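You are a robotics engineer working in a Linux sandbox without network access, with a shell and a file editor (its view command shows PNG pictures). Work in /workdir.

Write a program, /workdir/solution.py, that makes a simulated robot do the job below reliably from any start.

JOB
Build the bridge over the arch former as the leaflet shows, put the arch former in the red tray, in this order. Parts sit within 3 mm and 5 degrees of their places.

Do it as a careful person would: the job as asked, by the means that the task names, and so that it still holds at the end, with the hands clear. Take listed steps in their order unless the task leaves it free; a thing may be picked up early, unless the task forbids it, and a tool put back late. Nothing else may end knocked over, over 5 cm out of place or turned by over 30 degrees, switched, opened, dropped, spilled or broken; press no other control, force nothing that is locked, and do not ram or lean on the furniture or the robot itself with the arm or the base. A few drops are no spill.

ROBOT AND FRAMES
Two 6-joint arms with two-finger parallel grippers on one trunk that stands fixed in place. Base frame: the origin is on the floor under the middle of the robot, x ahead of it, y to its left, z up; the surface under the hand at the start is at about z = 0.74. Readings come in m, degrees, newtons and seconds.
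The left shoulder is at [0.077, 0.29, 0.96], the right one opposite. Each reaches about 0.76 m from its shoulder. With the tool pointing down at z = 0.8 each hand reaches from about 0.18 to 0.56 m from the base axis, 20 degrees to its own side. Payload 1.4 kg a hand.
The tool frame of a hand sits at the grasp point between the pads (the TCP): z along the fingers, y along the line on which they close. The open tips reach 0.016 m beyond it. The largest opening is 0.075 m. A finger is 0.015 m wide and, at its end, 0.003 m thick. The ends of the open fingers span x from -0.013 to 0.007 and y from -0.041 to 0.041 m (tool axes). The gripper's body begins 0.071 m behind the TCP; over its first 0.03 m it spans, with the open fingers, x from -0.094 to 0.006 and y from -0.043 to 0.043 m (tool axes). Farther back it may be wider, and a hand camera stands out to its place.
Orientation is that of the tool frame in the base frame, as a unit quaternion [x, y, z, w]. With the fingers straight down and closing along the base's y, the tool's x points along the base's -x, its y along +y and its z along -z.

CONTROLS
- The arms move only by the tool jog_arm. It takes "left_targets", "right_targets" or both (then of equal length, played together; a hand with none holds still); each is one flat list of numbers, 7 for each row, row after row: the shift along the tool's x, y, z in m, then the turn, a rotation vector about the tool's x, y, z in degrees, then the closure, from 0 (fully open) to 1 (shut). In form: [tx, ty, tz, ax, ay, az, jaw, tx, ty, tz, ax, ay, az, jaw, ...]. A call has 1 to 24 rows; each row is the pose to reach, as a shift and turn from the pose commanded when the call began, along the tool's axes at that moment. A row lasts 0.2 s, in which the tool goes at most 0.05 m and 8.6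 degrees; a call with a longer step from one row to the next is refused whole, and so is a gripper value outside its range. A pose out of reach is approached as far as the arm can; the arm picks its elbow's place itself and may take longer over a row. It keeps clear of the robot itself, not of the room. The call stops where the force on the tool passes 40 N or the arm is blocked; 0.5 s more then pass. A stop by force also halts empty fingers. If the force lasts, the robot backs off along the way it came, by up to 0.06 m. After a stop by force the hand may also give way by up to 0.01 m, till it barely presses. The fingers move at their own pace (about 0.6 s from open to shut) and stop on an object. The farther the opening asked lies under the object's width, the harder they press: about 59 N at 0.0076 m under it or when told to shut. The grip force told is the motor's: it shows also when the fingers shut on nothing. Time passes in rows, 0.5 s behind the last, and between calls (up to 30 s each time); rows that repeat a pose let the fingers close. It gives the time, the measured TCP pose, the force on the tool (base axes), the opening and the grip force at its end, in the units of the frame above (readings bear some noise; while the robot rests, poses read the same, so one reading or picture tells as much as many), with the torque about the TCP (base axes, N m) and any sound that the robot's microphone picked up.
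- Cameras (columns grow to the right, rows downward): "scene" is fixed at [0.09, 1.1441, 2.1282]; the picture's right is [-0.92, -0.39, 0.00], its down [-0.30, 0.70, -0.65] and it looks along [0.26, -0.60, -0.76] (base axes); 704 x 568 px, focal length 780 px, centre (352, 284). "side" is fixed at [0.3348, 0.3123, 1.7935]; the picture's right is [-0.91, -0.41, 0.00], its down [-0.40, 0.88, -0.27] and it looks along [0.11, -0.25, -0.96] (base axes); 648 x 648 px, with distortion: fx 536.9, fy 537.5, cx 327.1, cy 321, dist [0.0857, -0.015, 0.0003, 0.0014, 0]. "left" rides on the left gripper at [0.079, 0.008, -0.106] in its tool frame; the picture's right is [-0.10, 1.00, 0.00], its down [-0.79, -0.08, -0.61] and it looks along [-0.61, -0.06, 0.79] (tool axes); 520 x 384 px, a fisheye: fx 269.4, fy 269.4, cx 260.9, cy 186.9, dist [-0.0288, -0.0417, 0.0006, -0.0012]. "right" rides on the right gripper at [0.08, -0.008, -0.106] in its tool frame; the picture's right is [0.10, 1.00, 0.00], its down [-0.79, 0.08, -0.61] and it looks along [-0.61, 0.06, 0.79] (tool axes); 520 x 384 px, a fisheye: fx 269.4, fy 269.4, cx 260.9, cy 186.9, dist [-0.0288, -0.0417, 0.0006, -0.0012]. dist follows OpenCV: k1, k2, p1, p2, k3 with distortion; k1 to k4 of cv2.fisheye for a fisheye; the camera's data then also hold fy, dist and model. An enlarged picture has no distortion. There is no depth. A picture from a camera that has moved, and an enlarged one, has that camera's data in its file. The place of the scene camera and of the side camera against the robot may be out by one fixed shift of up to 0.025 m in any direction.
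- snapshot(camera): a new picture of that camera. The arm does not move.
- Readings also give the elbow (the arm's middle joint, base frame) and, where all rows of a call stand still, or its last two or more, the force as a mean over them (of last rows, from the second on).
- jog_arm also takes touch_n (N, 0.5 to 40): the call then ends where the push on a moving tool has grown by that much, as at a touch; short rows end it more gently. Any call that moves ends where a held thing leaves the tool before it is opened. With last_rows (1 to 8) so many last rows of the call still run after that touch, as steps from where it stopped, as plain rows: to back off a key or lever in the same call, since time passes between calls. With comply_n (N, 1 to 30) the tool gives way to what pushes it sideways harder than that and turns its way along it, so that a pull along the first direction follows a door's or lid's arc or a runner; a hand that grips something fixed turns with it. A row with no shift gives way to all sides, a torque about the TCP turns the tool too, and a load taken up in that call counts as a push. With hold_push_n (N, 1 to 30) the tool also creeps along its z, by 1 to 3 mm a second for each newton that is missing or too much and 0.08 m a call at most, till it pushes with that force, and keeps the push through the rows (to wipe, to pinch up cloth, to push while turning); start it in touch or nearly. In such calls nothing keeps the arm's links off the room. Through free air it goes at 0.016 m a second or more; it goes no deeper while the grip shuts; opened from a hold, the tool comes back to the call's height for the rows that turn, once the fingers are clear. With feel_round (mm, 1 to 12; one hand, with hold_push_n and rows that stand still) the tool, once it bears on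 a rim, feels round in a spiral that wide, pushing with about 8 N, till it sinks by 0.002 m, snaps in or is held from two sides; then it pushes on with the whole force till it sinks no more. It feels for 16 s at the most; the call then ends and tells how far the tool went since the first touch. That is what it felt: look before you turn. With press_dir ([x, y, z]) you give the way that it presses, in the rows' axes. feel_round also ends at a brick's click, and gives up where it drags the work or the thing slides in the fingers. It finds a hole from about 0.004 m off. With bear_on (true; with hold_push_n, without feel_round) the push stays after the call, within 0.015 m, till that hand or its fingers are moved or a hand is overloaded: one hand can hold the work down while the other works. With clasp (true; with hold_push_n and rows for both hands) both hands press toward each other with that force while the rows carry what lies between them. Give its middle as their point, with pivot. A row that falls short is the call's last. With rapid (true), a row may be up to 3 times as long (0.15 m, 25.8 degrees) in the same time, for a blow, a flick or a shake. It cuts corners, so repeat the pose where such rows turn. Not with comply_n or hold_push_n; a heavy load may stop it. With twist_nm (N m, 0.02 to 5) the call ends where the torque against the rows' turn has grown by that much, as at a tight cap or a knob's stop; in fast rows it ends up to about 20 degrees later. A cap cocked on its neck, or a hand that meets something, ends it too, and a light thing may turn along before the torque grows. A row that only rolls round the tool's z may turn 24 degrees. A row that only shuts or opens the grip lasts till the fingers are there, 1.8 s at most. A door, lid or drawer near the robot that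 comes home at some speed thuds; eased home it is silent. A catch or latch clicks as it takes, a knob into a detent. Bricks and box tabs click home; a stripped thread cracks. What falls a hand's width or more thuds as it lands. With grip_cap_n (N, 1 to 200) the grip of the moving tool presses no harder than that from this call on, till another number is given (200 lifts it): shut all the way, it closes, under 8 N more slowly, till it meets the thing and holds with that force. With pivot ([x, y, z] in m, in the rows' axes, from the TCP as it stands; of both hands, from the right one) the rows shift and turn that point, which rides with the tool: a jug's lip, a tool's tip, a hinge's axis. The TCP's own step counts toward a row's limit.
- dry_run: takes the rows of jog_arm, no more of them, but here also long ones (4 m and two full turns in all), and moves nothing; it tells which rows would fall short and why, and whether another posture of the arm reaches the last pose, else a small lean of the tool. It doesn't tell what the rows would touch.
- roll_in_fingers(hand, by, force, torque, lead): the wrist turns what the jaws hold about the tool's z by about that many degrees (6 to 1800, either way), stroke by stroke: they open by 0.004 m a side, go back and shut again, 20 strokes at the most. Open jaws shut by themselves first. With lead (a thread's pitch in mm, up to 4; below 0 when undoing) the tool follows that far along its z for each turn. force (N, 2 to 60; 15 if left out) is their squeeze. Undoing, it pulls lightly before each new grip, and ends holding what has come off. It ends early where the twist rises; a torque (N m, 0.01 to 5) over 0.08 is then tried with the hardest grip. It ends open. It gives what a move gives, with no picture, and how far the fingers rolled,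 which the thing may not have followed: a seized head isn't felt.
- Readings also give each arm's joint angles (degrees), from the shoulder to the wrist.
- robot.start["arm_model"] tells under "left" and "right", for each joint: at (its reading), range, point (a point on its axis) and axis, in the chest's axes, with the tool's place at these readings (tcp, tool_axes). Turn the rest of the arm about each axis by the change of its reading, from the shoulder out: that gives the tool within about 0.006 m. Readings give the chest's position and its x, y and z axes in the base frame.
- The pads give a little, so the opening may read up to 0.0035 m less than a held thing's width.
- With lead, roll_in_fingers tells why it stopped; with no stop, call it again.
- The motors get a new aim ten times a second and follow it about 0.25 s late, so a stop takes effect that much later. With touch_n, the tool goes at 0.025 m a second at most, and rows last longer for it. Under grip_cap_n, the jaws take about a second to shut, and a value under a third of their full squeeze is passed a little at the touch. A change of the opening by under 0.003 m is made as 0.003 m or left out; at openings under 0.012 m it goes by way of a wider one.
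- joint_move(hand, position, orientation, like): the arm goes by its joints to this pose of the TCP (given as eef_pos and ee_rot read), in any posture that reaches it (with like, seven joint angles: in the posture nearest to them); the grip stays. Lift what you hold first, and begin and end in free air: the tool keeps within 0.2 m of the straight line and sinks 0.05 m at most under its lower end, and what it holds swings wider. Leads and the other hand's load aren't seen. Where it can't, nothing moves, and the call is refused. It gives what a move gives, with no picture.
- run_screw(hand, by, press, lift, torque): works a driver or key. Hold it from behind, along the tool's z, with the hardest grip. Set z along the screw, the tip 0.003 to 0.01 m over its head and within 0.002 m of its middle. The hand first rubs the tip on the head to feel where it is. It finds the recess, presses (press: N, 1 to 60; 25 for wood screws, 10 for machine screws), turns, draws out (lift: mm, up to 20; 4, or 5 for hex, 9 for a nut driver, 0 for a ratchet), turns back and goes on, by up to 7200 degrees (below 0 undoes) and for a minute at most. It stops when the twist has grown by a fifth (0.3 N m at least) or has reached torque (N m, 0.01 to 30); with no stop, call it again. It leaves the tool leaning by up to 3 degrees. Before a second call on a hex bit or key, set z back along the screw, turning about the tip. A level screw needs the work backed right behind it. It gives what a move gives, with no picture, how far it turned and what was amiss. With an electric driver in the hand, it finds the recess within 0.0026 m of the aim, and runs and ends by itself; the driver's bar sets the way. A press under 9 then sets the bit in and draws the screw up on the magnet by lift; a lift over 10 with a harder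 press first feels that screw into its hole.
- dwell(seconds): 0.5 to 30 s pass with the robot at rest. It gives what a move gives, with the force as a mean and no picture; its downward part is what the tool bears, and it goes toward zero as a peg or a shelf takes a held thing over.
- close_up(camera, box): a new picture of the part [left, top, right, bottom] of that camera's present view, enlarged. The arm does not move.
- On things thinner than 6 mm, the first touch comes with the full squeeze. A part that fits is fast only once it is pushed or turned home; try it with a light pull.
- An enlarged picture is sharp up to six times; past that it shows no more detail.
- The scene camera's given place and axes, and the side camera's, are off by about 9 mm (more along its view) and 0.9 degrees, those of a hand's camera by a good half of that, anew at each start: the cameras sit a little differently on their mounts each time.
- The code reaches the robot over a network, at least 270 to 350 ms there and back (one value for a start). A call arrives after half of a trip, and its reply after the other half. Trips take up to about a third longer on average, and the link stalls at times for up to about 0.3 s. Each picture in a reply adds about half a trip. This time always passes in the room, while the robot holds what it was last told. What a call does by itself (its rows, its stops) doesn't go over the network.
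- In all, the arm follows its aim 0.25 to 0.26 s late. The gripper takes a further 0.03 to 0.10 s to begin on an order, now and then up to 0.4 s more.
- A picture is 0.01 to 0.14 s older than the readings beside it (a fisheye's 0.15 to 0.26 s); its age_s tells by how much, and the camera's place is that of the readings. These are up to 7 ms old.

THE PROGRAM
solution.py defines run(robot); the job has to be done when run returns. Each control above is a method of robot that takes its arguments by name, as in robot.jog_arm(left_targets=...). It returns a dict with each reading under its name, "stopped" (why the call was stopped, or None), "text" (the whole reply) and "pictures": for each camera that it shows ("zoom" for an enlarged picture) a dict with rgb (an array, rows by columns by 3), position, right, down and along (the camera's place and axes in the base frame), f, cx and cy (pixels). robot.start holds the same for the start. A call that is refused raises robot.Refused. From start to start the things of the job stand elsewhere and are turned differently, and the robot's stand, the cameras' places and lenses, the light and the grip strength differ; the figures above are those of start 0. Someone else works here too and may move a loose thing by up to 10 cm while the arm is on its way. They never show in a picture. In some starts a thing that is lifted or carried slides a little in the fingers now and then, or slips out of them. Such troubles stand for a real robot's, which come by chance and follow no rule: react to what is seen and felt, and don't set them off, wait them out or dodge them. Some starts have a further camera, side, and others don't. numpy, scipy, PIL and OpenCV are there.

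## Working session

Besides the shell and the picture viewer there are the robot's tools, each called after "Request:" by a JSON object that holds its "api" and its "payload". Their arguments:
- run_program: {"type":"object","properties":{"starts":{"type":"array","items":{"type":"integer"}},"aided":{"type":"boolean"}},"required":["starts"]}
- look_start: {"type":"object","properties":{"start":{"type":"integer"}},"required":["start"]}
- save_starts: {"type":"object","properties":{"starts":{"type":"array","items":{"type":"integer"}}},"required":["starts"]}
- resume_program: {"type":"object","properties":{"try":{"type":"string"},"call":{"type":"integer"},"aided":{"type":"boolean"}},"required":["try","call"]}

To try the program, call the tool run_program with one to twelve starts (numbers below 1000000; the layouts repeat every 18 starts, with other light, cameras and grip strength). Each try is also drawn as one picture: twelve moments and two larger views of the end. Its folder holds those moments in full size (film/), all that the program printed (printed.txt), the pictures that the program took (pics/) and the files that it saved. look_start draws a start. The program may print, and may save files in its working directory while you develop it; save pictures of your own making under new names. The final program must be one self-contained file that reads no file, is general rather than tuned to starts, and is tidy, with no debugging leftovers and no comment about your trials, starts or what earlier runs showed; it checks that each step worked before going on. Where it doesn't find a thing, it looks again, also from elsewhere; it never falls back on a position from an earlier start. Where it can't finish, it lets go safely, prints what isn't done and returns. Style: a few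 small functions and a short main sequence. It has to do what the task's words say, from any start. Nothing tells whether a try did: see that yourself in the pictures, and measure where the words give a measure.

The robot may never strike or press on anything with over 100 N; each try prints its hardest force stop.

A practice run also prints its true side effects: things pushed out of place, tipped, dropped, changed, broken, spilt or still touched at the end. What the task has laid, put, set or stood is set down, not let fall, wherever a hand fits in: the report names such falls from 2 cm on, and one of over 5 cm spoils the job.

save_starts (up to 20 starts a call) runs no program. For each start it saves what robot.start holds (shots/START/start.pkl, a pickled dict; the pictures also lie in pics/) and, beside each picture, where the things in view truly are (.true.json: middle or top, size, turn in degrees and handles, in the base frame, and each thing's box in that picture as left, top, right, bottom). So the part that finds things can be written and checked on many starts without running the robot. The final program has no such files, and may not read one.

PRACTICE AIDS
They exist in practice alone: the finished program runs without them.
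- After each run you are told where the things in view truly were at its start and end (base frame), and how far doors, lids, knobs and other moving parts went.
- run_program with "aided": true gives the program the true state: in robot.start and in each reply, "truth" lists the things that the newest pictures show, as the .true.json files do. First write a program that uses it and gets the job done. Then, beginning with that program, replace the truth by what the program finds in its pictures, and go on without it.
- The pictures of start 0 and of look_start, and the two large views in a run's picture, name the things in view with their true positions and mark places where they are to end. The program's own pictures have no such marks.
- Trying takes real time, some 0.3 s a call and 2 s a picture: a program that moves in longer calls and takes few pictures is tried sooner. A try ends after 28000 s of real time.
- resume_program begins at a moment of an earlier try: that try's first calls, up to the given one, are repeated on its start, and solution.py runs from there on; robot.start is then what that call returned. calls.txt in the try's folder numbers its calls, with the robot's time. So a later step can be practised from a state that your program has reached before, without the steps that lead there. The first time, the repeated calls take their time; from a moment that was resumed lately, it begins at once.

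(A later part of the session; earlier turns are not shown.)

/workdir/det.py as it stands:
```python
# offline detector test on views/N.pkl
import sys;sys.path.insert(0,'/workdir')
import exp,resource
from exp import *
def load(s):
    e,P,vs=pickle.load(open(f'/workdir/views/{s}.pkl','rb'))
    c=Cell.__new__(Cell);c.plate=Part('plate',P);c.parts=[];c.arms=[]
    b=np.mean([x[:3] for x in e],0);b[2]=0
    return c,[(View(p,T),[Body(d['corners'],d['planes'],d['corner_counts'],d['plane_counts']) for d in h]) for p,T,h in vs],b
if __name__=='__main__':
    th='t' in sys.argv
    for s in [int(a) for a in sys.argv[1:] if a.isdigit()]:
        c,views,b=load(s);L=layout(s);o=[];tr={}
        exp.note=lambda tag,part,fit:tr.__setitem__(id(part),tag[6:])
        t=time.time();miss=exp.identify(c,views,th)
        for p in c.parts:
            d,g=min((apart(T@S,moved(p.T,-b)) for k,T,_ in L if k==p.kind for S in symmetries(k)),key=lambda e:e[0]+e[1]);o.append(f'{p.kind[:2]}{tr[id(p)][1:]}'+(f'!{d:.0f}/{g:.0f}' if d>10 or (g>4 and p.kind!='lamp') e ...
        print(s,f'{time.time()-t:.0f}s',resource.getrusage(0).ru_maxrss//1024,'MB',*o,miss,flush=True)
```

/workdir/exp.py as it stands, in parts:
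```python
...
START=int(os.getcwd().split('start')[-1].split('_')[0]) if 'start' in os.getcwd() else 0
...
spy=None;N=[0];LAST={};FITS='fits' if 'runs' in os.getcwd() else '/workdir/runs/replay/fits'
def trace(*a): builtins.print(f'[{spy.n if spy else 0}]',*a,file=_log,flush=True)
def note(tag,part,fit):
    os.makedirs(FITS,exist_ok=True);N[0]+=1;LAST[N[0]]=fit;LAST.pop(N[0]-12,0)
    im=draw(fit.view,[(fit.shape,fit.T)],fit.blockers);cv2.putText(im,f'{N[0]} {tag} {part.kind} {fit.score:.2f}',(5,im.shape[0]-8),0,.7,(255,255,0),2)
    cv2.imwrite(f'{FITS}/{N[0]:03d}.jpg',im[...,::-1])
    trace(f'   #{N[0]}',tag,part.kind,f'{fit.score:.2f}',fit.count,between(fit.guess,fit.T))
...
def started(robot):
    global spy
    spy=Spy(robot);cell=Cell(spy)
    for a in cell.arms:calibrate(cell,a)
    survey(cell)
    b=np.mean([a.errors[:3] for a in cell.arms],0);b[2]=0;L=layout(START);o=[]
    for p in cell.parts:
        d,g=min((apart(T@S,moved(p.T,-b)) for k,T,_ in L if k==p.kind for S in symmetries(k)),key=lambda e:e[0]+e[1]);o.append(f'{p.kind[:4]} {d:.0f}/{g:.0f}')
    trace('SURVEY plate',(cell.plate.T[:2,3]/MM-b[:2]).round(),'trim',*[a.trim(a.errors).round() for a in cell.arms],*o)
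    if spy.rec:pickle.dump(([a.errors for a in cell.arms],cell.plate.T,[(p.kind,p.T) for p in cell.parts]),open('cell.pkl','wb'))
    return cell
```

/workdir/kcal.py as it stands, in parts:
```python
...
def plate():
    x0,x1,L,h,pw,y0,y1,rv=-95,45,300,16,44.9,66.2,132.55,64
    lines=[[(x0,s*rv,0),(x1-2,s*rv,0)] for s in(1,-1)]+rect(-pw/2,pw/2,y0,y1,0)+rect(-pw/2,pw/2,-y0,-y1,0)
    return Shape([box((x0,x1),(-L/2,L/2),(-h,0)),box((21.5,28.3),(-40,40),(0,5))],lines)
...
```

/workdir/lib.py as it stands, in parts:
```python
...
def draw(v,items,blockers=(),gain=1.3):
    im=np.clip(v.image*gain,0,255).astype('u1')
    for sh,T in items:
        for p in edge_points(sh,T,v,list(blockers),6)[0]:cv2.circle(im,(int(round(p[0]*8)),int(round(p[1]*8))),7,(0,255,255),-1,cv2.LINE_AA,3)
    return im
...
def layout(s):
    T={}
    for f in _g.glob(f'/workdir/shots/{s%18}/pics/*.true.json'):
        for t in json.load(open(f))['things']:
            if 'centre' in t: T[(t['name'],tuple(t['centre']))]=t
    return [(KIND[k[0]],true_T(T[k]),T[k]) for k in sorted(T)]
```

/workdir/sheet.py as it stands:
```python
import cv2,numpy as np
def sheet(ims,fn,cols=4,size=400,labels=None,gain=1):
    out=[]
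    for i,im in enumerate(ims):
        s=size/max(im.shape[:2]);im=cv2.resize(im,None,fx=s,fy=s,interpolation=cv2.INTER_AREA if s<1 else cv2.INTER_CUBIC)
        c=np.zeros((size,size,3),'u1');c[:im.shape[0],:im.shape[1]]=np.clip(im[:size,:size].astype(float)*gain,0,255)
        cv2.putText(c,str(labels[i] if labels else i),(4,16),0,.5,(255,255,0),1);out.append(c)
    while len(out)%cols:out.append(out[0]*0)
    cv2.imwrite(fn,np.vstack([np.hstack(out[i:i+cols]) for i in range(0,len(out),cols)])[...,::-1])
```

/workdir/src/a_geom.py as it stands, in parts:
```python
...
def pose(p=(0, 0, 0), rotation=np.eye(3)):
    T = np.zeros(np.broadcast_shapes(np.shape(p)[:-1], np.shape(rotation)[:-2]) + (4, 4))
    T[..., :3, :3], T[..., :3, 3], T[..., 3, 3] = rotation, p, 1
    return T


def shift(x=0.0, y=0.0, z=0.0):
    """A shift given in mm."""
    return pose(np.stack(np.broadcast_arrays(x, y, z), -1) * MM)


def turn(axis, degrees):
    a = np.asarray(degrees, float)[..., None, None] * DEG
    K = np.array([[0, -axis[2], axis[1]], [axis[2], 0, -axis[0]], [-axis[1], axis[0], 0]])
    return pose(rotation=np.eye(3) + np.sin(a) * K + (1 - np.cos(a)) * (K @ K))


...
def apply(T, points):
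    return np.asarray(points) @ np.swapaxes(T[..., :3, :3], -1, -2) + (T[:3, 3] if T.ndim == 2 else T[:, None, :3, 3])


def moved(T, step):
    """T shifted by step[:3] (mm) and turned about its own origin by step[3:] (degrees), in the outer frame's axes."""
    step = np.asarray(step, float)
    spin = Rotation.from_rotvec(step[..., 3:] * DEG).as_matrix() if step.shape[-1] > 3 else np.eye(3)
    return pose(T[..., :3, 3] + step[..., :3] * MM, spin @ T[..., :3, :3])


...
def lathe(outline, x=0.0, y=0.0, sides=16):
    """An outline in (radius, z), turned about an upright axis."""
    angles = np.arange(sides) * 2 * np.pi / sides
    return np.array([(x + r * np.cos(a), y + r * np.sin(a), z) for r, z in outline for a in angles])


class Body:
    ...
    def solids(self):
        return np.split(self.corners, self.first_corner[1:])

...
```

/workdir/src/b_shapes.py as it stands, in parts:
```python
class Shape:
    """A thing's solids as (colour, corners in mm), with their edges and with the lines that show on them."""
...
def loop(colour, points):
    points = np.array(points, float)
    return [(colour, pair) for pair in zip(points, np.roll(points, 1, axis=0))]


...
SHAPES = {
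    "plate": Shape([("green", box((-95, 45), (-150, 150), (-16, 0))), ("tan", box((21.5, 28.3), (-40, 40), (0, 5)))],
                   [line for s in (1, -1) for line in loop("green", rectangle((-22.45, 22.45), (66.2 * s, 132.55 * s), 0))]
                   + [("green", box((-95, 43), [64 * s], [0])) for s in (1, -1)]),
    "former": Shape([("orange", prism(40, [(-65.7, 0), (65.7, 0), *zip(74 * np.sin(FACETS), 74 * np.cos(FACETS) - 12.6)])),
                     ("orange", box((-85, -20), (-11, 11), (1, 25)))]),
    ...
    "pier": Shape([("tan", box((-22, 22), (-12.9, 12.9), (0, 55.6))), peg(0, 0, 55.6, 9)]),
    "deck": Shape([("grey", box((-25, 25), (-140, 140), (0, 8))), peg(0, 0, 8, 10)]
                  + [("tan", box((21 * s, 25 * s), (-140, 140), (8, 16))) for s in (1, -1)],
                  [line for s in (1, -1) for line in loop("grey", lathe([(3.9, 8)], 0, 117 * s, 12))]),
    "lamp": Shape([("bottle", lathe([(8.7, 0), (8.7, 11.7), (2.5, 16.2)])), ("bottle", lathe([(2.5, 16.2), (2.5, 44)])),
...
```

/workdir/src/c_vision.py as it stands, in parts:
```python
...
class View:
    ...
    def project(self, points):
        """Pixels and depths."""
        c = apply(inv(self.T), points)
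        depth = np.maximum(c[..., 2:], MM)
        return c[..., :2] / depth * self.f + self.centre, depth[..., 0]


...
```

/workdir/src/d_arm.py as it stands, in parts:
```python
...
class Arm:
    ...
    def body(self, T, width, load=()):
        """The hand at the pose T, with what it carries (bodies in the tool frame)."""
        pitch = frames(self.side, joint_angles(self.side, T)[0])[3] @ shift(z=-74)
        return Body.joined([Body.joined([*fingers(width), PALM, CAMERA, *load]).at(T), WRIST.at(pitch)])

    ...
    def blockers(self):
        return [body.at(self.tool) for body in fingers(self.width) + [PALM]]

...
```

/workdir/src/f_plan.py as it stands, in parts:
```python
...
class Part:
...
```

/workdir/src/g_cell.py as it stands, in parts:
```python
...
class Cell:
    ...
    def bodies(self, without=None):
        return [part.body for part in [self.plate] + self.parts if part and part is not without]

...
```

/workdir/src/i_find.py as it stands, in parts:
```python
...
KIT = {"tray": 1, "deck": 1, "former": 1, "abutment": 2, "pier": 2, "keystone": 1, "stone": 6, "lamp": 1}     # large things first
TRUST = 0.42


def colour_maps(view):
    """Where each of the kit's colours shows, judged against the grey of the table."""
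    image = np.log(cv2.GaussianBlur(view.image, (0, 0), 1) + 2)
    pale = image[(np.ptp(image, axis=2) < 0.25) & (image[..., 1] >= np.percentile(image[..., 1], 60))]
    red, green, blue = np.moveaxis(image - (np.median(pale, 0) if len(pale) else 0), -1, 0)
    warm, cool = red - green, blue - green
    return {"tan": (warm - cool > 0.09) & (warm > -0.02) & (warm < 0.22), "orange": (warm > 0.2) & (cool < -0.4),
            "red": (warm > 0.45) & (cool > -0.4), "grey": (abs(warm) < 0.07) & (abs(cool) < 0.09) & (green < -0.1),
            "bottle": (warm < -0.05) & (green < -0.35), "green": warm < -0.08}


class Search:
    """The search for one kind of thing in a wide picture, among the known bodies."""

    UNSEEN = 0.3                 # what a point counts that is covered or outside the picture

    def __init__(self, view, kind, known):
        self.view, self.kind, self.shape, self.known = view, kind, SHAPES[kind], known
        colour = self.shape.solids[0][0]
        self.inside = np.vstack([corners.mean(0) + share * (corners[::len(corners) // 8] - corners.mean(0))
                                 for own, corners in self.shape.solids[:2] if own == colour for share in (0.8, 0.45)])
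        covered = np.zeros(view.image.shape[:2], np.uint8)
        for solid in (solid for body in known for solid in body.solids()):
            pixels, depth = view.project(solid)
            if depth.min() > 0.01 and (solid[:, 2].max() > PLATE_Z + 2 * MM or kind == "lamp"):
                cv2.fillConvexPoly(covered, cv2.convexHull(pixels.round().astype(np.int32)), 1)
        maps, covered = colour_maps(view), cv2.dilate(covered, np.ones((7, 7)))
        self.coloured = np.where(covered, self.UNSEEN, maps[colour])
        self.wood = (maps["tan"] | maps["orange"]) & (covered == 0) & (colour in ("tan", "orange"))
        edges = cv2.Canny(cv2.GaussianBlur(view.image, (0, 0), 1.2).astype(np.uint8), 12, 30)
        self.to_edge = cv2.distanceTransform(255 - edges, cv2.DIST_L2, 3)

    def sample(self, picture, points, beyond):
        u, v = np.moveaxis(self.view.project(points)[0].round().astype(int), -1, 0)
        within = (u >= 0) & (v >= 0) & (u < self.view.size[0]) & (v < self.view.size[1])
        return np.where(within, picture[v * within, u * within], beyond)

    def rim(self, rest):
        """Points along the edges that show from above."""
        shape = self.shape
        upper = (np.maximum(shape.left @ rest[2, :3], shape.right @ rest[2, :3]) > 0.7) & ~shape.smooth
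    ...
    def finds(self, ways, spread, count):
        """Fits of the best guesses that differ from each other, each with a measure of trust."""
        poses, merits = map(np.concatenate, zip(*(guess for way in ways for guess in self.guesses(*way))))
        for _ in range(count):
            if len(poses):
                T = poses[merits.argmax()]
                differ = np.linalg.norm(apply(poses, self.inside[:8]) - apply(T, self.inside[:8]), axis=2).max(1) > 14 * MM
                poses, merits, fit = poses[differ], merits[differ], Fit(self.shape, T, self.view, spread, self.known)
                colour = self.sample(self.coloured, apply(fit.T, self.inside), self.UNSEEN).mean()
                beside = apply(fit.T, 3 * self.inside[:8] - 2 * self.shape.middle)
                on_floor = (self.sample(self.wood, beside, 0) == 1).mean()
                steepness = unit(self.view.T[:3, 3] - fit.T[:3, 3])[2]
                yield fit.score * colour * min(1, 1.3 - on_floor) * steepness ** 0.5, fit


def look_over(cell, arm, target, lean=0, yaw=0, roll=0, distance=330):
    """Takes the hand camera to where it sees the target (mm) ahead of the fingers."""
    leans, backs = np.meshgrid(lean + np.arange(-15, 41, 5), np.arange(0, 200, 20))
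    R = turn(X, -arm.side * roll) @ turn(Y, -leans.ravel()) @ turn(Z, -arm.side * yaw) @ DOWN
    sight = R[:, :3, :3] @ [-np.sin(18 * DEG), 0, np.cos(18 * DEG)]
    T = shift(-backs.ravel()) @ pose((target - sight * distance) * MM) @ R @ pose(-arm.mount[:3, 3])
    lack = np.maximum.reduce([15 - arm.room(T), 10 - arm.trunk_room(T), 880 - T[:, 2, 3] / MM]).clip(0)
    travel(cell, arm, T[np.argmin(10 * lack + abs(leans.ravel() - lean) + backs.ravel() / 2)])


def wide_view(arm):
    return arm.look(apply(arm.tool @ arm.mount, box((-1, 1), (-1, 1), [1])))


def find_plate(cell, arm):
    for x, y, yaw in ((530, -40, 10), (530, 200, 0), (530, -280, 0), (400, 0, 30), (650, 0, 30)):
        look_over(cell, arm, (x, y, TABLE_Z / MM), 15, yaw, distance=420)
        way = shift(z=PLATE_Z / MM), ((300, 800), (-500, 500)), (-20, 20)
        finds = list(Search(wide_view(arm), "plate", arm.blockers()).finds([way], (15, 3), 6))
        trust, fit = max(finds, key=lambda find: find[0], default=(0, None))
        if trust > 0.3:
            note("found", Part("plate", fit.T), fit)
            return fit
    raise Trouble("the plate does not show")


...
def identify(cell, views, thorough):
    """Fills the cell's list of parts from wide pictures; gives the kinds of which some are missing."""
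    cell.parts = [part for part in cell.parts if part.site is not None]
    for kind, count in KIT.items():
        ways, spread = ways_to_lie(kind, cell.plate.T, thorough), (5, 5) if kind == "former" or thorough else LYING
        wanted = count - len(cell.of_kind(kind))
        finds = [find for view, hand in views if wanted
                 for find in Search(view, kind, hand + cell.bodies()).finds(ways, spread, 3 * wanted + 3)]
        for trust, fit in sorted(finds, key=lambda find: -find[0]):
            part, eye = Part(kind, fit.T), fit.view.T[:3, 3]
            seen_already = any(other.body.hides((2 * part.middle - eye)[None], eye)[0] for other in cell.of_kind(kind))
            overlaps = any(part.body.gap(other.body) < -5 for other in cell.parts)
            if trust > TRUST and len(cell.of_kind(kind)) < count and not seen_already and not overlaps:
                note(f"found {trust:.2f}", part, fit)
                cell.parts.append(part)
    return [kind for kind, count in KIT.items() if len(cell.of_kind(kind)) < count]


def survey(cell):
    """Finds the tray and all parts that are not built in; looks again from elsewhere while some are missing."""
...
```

```bash
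cd /workdir; export OMP_NUM_THREADS=1 OPENBLAS_NUM_THREADS=1; sed -i 's/T = poses\[merits.argmax()\]$/T = poses[merits.argmax()].copy()/' src/i_find.py; cat > /tmp/v.py <<'E'
import sys;sys.path.insert(0,'/workdir')
from det import *
ims=[]
for s in map(int,sys.argv[2:]):
    c,views,b=load(s);L=layout(s)
    for i in map(int,sys.argv[1].split(',')):
        v,h=views[i]
        im=draw(v,[(SHAPES[k],moved(T,b)) for k,T,_ in L if k in('deck','pier')],h,1.0)
        g=colour_maps(v)['grey'];im[g&((np.indices(g.shape).sum(0)%6)==0)]=(255,0,255)
        ims.append(im)
sheet(ims,'/tmp/s.png',4,400)
E
python3 /tmp/v.py 0,1,4,5 76 77 78
```

```text
(no output)
```

View /tmp/s.png

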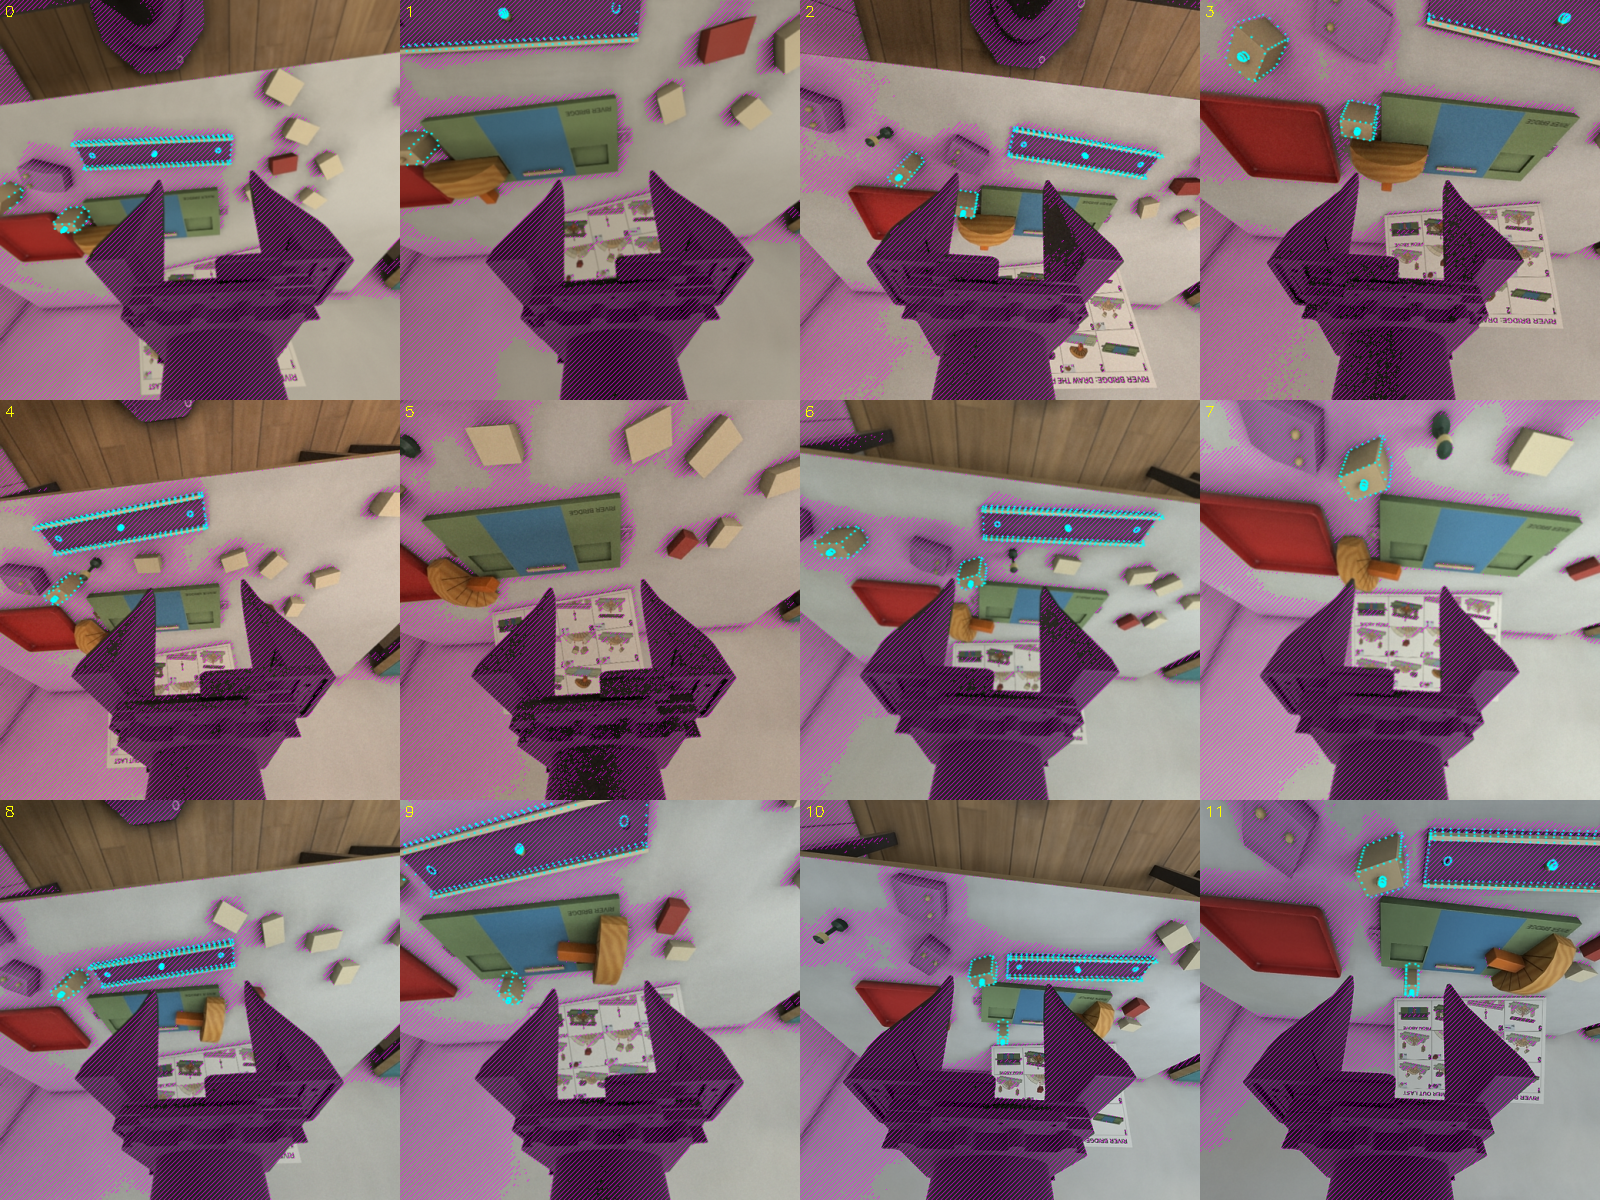

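```bash
cd /workdir; export OMP_NUM_THREADS=1 OPENBLAS_NUM_THREADS=1; cp src/i_find.py /tmp/i_old.py; python3 - <<'E'
p='src/i_find.py';s=open(p).read()
a=s.index('def colour_maps');b=s.index('def look_over')
s=s[:a]+'''def colour_maps(view):
    """Where each of the kit's colours shows, judged against the grey of the table."""
    image = np.log(cv2.GaussianBlur(view.image, (0, 0), 1) + 2)
    pale = image[(np.ptp(image, axis=2) < 0.25) & (image[..., 1] >= np.percentile(image[..., 1], 60))]
    red, green, blue = np.moveaxis(image - (np.median(pale, 0) if len(pale) else 0), -1, 0)
    warm, cool, dark = red - green, blue - green, ndimage.grey_closing(green, 101) - green
    return {"tan": (warm - cool > 0.09) & (warm > -0.02) & (warm < 0.22), "orange": (warm > 0.2) & (cool < -0.4),
            "red": (warm > 0.45) & (cool > -0.4), "grey": (warm - cool < 0.07) & (abs(warm) < 0.12) & (dark > 0.2),
            "slate": (abs(warm) < 0.2) & (abs(cool) < 0.25) & (dark > 0.7), "bottle": (warm < -0.05) & (green < -0.35),
            "green": warm < -0.08}


def silhouette(view, solids, margin=0):
    mask = np.zeros(view.image.shape[:2], np.uint8)
    for solid in solids:
        pixels, depth = view.project(solid)
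        if depth.min() > 0.01:
            cv2.fillConvexPoly(mask, cv2.convexHull(pixels.round().astype(np.int32)), 1)
    return cv2.dilate(mask, np.ones((2 * margin + 1,) * 2, np.uint8)) > 0


class Search:
    """The search for one kind of thing in a wide picture, among the known bodies."""

    UNSEEN = 0.3                 # what a point counts that is covered or outside the picture

    def __init__(self, view, kind, known):
        self.view, self.shape, self.known = view, SHAPES[kind], known
        self.colour = self.shape.solids[0][0]
        self.inside = np.vstack([corners.mean(0) + share * (corners[::len(corners) // 8] - corners.mean(0))
                                 for own, corners in self.shape.solids[:2] if own == self.colour for share in (0.8, 0.45)])
        self.covered = silhouette(view, [solid for body in known for solid in body.solids()
                                         if solid[:, 2].max() > PLATE_Z + 2 * MM or kind == "lamp"], 3)
        self.coloured = np.where(self.covered, self.UNSEEN, colour_maps(view)[self.colour])
        edges = cv2.Canny(cv2.GaussianBlur(view.image, (0, 0), 1.2).astype(np.uint8), 12, 30)
        self.to_edge = cv2.distanceTransform(255 - edges, cv2.DIST_L2, 3)

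    def sample(self, picture, points, beyond):
        u, v = np.moveaxis(self.view.project(points)[0].round().astype(int), -1, 0)
        within = (u >= 0) & (v >= 0) & (u < self.view.size[0]) & (v < self.view.size[1])
        return np.where(within, picture[v * within, u * within], beyond)

    def rim(self, rest):
        """Points along the edges that show from above."""
        shape = self.shape
        upper = (np.maximum(shape.left @ rest[2, :3], shape.right @ rest[2, :3]) > 0.7) & ~shape.smooth
        marks = np.r_[0, np.cumsum(np.linalg.norm(shape.end - shape.start, axis=1)[upper] ** 0.5)]
        ends = np.stack([shape.start[upper], shape.end[upper]], 1).reshape(-1, 3)
        return np.column_stack([np.interp(np.linspace(0, marks[-1], 32), np.repeat(marks, 2)[1:-1], end) for end in ends.T])

    def guesses(self, rest, area, yaws):
        """Poses of the thing, lying as `rest` somewhere in the area (mm), that suit the colours and edges, with their merits."""
        radius = np.ptp(self.shape.body.corners, axis=0).max() / 2 / MM
        step = np.clip(radius / 9, 3, 7)
        places = shift(*np.meshgrid(np.arange(*area[0], step), np.arange(*area[1], step)))[..., :3, 3].reshape(-1, 3)
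        middles = places + apply(rest, self.shape.middle)
        scale = MM * self.view.f / self.view.project(middles)[1]
        likely = (self.sample(self.coloured, middles, 0) == 1) & (self.sample(self.to_edge, middles, 0) < radius * scale)
        places, blur, rim = places[likely, None], step * scale[likely, None], self.rim(rest)
        for T in turn(Z, np.arange(*yaws, step / radius / DEG)) @ rest:
            colour = self.sample(self.coloured, places + apply(T, self.inside), self.UNSEEN).mean(1)
            good = colour > 0.55
            merits = colour[good] + np.exp(-(self.sample(self.to_edge, places[good] + apply(T, rim), 99) / blur[good]) ** 2).mean(1)
            yield pose(places[good, 0][merits > 1.1]) @ T, merits[merits > 1.1]

    def fits(self, ways, spread, count):
        """Fits of the best guesses that differ from each other."""
        poses, merits = map(np.concatenate, zip(*(guess for way in ways for guess in self.guesses(*way))))
        corners = apply(poses, self.inside[:8])
        for _ in range(count):
            if merits.any():
                best = merits.argmax()
                merits[np.linalg.norm(corners - corners[best], axis=2).max(1) < 14 * MM] = 0
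                yield Fit(self.shape, poses[best].copy(), self.view, spread, self.known)

    def evidence(self, T):
        """How well the colour fills the silhouette at T and ends with it, times the share of it that shows; and that share."""
        share = np.mean(self.sample(self.covered, apply(T, self.inside), True) == 0)
        own, others = ([apply(T, corners) for colour, corners in self.shape.solids if (colour == self.colour) == same] for same in (1, 0))
        inside = silhouette(self.view, own) & ~silhouette(self.view, others) & ~self.covered
        ring = silhouette(self.view, own + others, 8) & ~silhouette(self.view, own + others, 2) & ~self.covered
        if not (inside.any() and ring.any()):
            return 0.0, 0.0
        return share * (self.coloured[inside].mean() - self.coloured[ring].mean()), share


def finds(searches, ways, spread, count):
    """Fits from each picture, the most trusted first; trust needs clear edges there and the right colours in all pictures."""
    def trust(fit):
        evidence, share = np.sum([search.evidence(fit.T) for search in searches], 0)
        return np.sqrt(fit.score * max(0, evidence) / (share + 0.3))
    return sorted(((trust(fit), fit) for search in searches for fit in search.fits(ways, spread, count)), key=lambda find: -find[0])


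'''+s[b:]
s=s.replace('''        finds = list(Search(wide_view(arm), "plate", arm.blockers()).finds([way], (15, 3), 6))
        trust, fit = max(finds, key=lambda find: find[0], default=(0, None))
        if trust > 0.3:
            note("found", Part("plate", fit.T), fit)
            return fit
''','''        for trust, fit in finds([Search(wide_view(arm), "plate", arm.blockers())], [way], (15, 3), 6):
            if trust > 0.3 and fit.score > 0.5:
                note(f"found {trust:.2f}", Part("plate", fit.T), fit)
                return fit
''')
s=s.replace('''        finds = [find for view, hand in views if wanted
                 for find in Search(view, kind, hand + cell.bodies()).finds(ways, spread, 3 * wanted + 3)]
        for trust, fit in sorted(finds, key=lambda find: -find[0]):
''','''        searches = [Search(view, kind, hand + cell.bodies()) for view, hand in views if wanted]
        for trust, fit in finds(searches, ways, spread, 2 * wanted + 3):
''')
s=s.replace('''                cell.parts.append(part)
    return [kind''','''                cell.parts.append(part)
            elif not seen_already and not overlaps:
                trace("runner-up", kind, f"{trust:.2f}")
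                break
    return [kind''')
open(p,'w').write(s)
p='src/b_shapes.py';s=open(p).read()
s=s.replace('"deck": Shape([("grey"','"deck": Shape([("slate"').replace('loop("grey", lathe([(3.9','loop("slate", lathe([(3.9')
open(p,'w').write(s)
p='det.py';s=open(p).read()
s=s.replace("        t=time.time();","        ru=[];exp.trace=lambda *a:ru.append(a[1][:2]+a[2][1:])\n        t=time.time();").replace("*o,miss,","*o,miss,'|',*ru,")
open(p,'w').write(s)
E
python3 det.py 2 7 72 73 & python3 det.py 75 76 77 78; wait
```

```text
75 15s 226 MB tr.71 de.81 fo.82!6/12 ab.58 ab.57 pi.76 pi.72 ke.77!1/4 st.86 st.85 st.79 st.78 st.74 st.70 la.63 [] | ab.23 pi.43 ke.11 st.24 la.13
2 16s 231 MB tr.71 de.78 fo.85 ab.55 ab.54 pi.74 pi.74 ke.79 st.85 st.84 st.83 st.82 st.76 st.74 la.69 [] | ab.31 pi.40 ke.26 st.00 la.10
76 13s 226 MB tr.70 de.69 fo.84 ab.59 ab.55 pi.78 pi.75 ke.86 st.85 st.84 st.82 st.80 st.73 st.70 la.72 [] | ab.28 pi.39 ke.28 st.31
7 13s 231 MB tr.70 de.76 fo.84!10/13 ab.61 pi.78 pi.69 ke.86 st.85 st.85 st.84 st.83 st.82 st.73 la.66 ['abutment'] | ab.41 pi.42 ke.31 st.18
77 13s 226 MB tr.70 de.74 fo.76!14/16 ab.63 ab.50 pi.78 pi.72 ke.78 st.83 st.81 st.79 st.78 st.78 st.69 la.65 [] | ab.22 pi.38 ke.14 st.17 la.20
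72 14s 231 MB tr.70 de.75 fo.88 ab.59 ab.45 pi.73 pi.72 ke.80 st.85 st.85 st.84 st.82 st.82 st.74 la.65 [] | ab.26 pi.39 ke.23 st.23 la.22
78 16s 250 MB tr.74 de.83 fo.87 ab.61 ab.59 pi.79 pi.71 ke.80 st.82 st.82 st.81 st.80 st.80 st.74 la.71 [] | ab.28 pi.22 ke.30 st.18
73 15s 235 MB tr.71 de.75 fo.89 ab.53 ab.52 pi.74 pi.70 ke.82 st.88 st.84 st.82 st.82 st.81 st.79 la.68 [] | ab.17 pi.42 ke.24
```

```bash
cd /workdir; export OMP_NUM_THREADS=1 OPENBLAS_NUM_THREADS=1; cat > /tmp/v.py <<'E'
import sys;sys.path.insert(0,'/workdir')
from det import *
ims=[]
for s in map(int,sys.argv[1:]):
    c,views,b=load(s);L=layout(s);I=[];R=[]
    for i in (4,5,7):
        v,h=views[i]
        image = np.log(cv2.GaussianBlur(v.image, (0, 0), 1) + 2)
        pale = image[(np.ptp(image, axis=2) < 0.25) & (image[..., 1] >= np.percentile(image[..., 1], 60))]
        red, green, blue = np.moveaxis(image - (np.median(pale, 0) if len(pale) else 0), -1, 0)
        F=np.dstack([red-green,blue-green,ndimage.grey_closing(green, 101) - green,green])
        so=[apply(moved(T,b),SHAPES[k].solids[0][1]) for k,T,_ in L if k=='abutment']
        hid=silhouette(v,[x for q in h for x in q.solids()],3)
        m=silhouette(v,so);ins=ndimage.binary_erosion(m,iterations=5)&~hid;ring=silhouette(v,so,10)&~silhouette(v,so,5)&~hid
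        I.append(F[ins]);R.append(F[ring])
        if i==7:
            im=v.image.astype('u1').copy();g=colour_maps(v)['grey'];im2=im.copy();im2[g]=(255,0,255);ims.append(np.vstack([im[:260],im2[:260]]))
    print(s,'in',*np.percentile(np.vstack(I),[10,50,90],axis=0).T,'\n   ring',*np.percentile(np.vstack(R),[10,50,90],axis=0).T)
sheet(ims,'/tmp/s.png',3,420)
E
python3 /tmp/v.py 2 7 72 73 77 78
```

```text
2 in [-0.03 -0.02 -0.  ] [-0.02  0.02  0.02] [0.2  0.3  0.74] [-0.76 -0.35 -0.2 ] 
   ring [-0.01 -0.01  0.01] [-0.02 -0.    0.01] [0.03 0.14 0.57] [-0.54 -0.17 -0.03]
7 in [-0.02 -0.01  0.  ] [-0.01  0.02  0.03] [0.25 0.41 0.88] [-0.88 -0.46 -0.14] 
   ring [-0.01  0.    0.02] [-0.02 -0.    0.01] [0.01 0.12 0.32] [-0.34 -0.16  0.1 ]
72 in [-0.02 -0.01  0.02] [-0.01  0.01  0.03] [0.28 0.36 0.66] [-0.73 -0.43 -0.21] 
   ring [-0.01  0.    0.02] [-0.02 -0.    0.01] [0.03 0.13 0.4 ] [-0.45 -0.2  -0.  ]
73 in [-0.02 -0.01  0.01] [-0.01  0.02  0.03] [0.23 0.35 0.73] [-0.85 -0.45 -0.18] 
   ring [-0.01  0.    0.01] [-0.01  0.    0.02] [0.02 0.12 0.43] [-0.47 -0.2   0.  ]
77 in [-0.02 -0.01 -0.  ] [0.01 0.02 0.03] [0.25 0.35 0.68] [-0.81 -0.47 -0.36] 
   ring [-0.    0.01  0.03] [-0.01  0.    0.01] [0.02 0.15 0.33] [-0.44 -0.22 -0.04]
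78 in [-0.03 -0.02 -0.  ] [0.   0.02 0.03] [0.26 0.34 0.59] [-0.68 -0.39 -0.24] 
   ring [-0.02 -0.01  0.02] [-0.01  0.01  0.01] [0.   0.12 0.34] [-0.43 -0.18  0.06]
```

View /tmp/s.png

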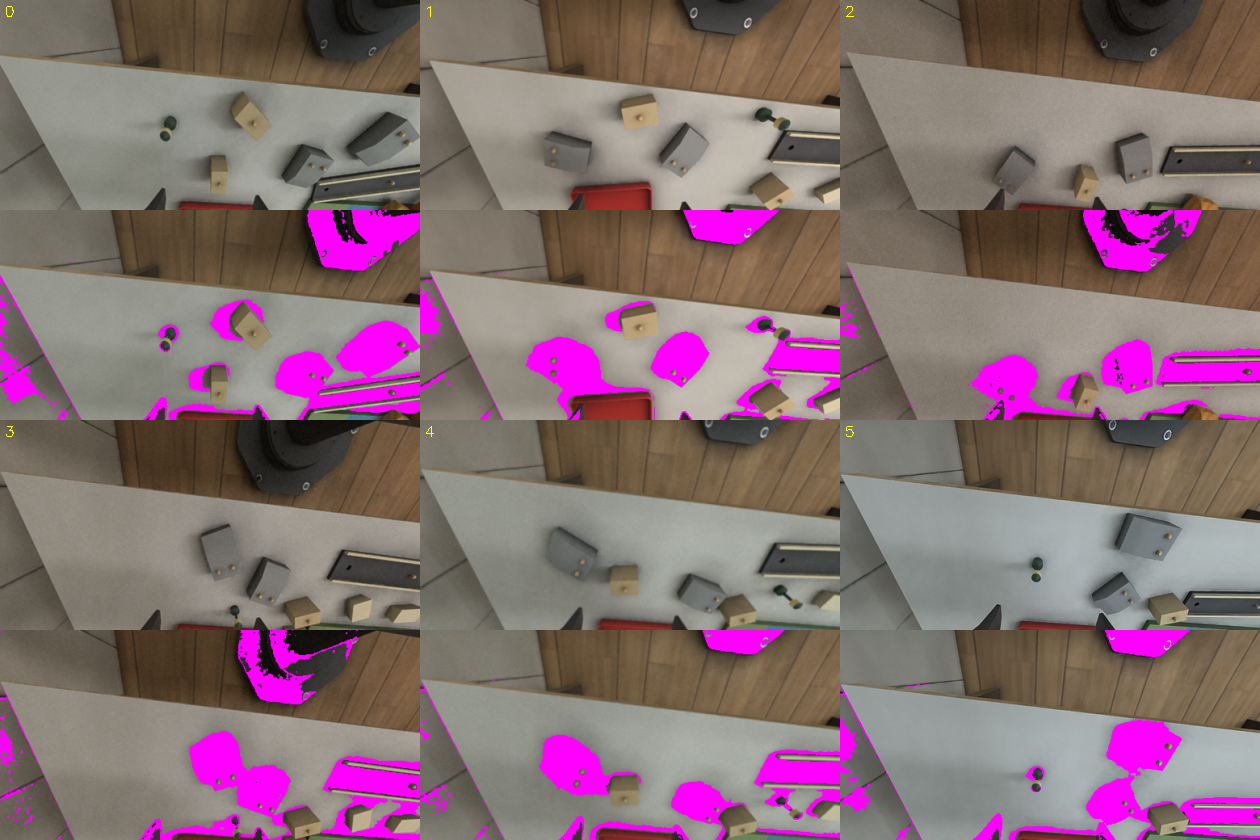

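```bash
cd /workdir; export OMP_NUM_THREADS=1 OPENBLAS_NUM_THREADS=1; python3 - <<'E'
p='src/i_find.py';s=open(p).read()
s=s.replace('''        return share * (self.coloured[inside].mean() - self.coloured[ring].mean()), share''','''        shadows = 0.4 if self.colour == "grey" else 0        # they have the colour of the grey parts
        return share * (self.coloured[inside].mean() - max(0, self.coloured[ring].mean() - shadows)), share''')
s=s.replace("TRUST = 0.42","TRUST = 0.55")
open(p,'w').write(s)
E
python3 det.py 2 7 72 73 & python3 det.py 75 76 77 78; wait;  python3 det.py t 76 & python3 det.py t 77; wait
```

```text
75 16s 226 MB tr.71 de.81 fo.82!6/12 ab.74 ab.72 pi.76 pi.72 ke.77!1/4 st.86 st.85 st.79 st.78 st.74 st.70 la.63 [] | ab.30 pi.43 ke.11 st.24 la.13
2 18s 231 MB tr.71 de.78 fo.85 ab.74 ab.72 pi.74 pi.74 ke.79 st.85 st.84 st.83 st.82 st.76 st.74 la.69 [] | ab.40 pi.40 ke.26 st.00 la.10
76 16s 226 MB tr.70 de.69 fo.84 ab.72 ab.69 pi.78 pi.75 ke.86 st.85 st.84 st.82 st.80 st.73 st.70 la.72 [] | ab.31 pi.39 ke.28 st.31
7 16s 231 MB tr.70 de.76 fo.84!10/13 ab.72 ab.59 pi.78 pi.69 ke.86 st.85 st.85 st.84 st.83 st.82 st.73 la.66 [] | ab.30 pi.42 ke.31 st.18
77 15s 226 MB tr.70 de.74 fo.76!14/16 ab.74 ab.66 pi.78 pi.72 ke.78 st.83 st.81 st.79 st.78 st.78 st.69 la.65 [] | ab.28 pi.38 ke.14 st.17 la.20
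72 16s 231 MB tr.70 de.75 fo.88 ab.73 ab.62 pi.73 pi.72 ke.80 st.85 st.85 st.84 st.82 st.82 st.74 la.65 [] | ab.33 pi.39 ke.23 st.23 la.22
78 17s 255 MB tr.74 de.83 fo.87 ab.77 ab.75 pi.79 pi.71 ke.80 st.82 st.82 st.81 st.80 st.80 st.74 la.71 [] | ab.36 pi.22 ke.30 st.18
73 16s 235 MB tr.71 de.75 fo.89 ab.71 ab.69 pi.74 pi.70 ke.82 st.88 st.84 st.82 st.82 st.81 st.79 la.68 [] | ab.31 pi.42 ke.24 la.32
76 31s 376 MB tr.74!15/10 de.77!9/13 fo.84 ab.72 ab.70 pi.79 pi.76 ke.87 st.86 st.86 st.86 st.81 st.80!9/6 st.74 la.73 [] | ab.32 pi.45 ke.17 st.47
77 33s 394 MB tr.71 de.82!6/11 fo.76!14/16 ab.74 ab.66 pi.78 pi.73 ke.80 st.86 st.83 st.82!8/6 st.81 st.81 st.80 la.69 [] | ab.39 pi.41 ke.24 st.36 la.27
```

```bash
cd /workdir; sed -i 's/TRUST = 0.55/TRUST = 0.52/; s/(5, 5) if kind == "former" or thorough else LYING/(5, 5) if kind == "former" else LYING/' src/i_find.py; mkdir -p cells; python3 - <<'E'
p='exp.py';s=open(p).read()
s=s.replace("    if spy.rec:pickle.dump(([a.errors for a in cell.arms],cell.plate.T,[(p.kind,p.T) for p in cell.parts]),open('cell.pkl','wb'))","    pickle.dump(([a.errors for a in cell.arms],cell.plate.T,[(p.kind,p.T) for p in cell.parts]),open(f'/workdir/cells/{START%18}.pkl','wb'))")
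open(p,'w').write(s)
E
```

```text
(no output)
```

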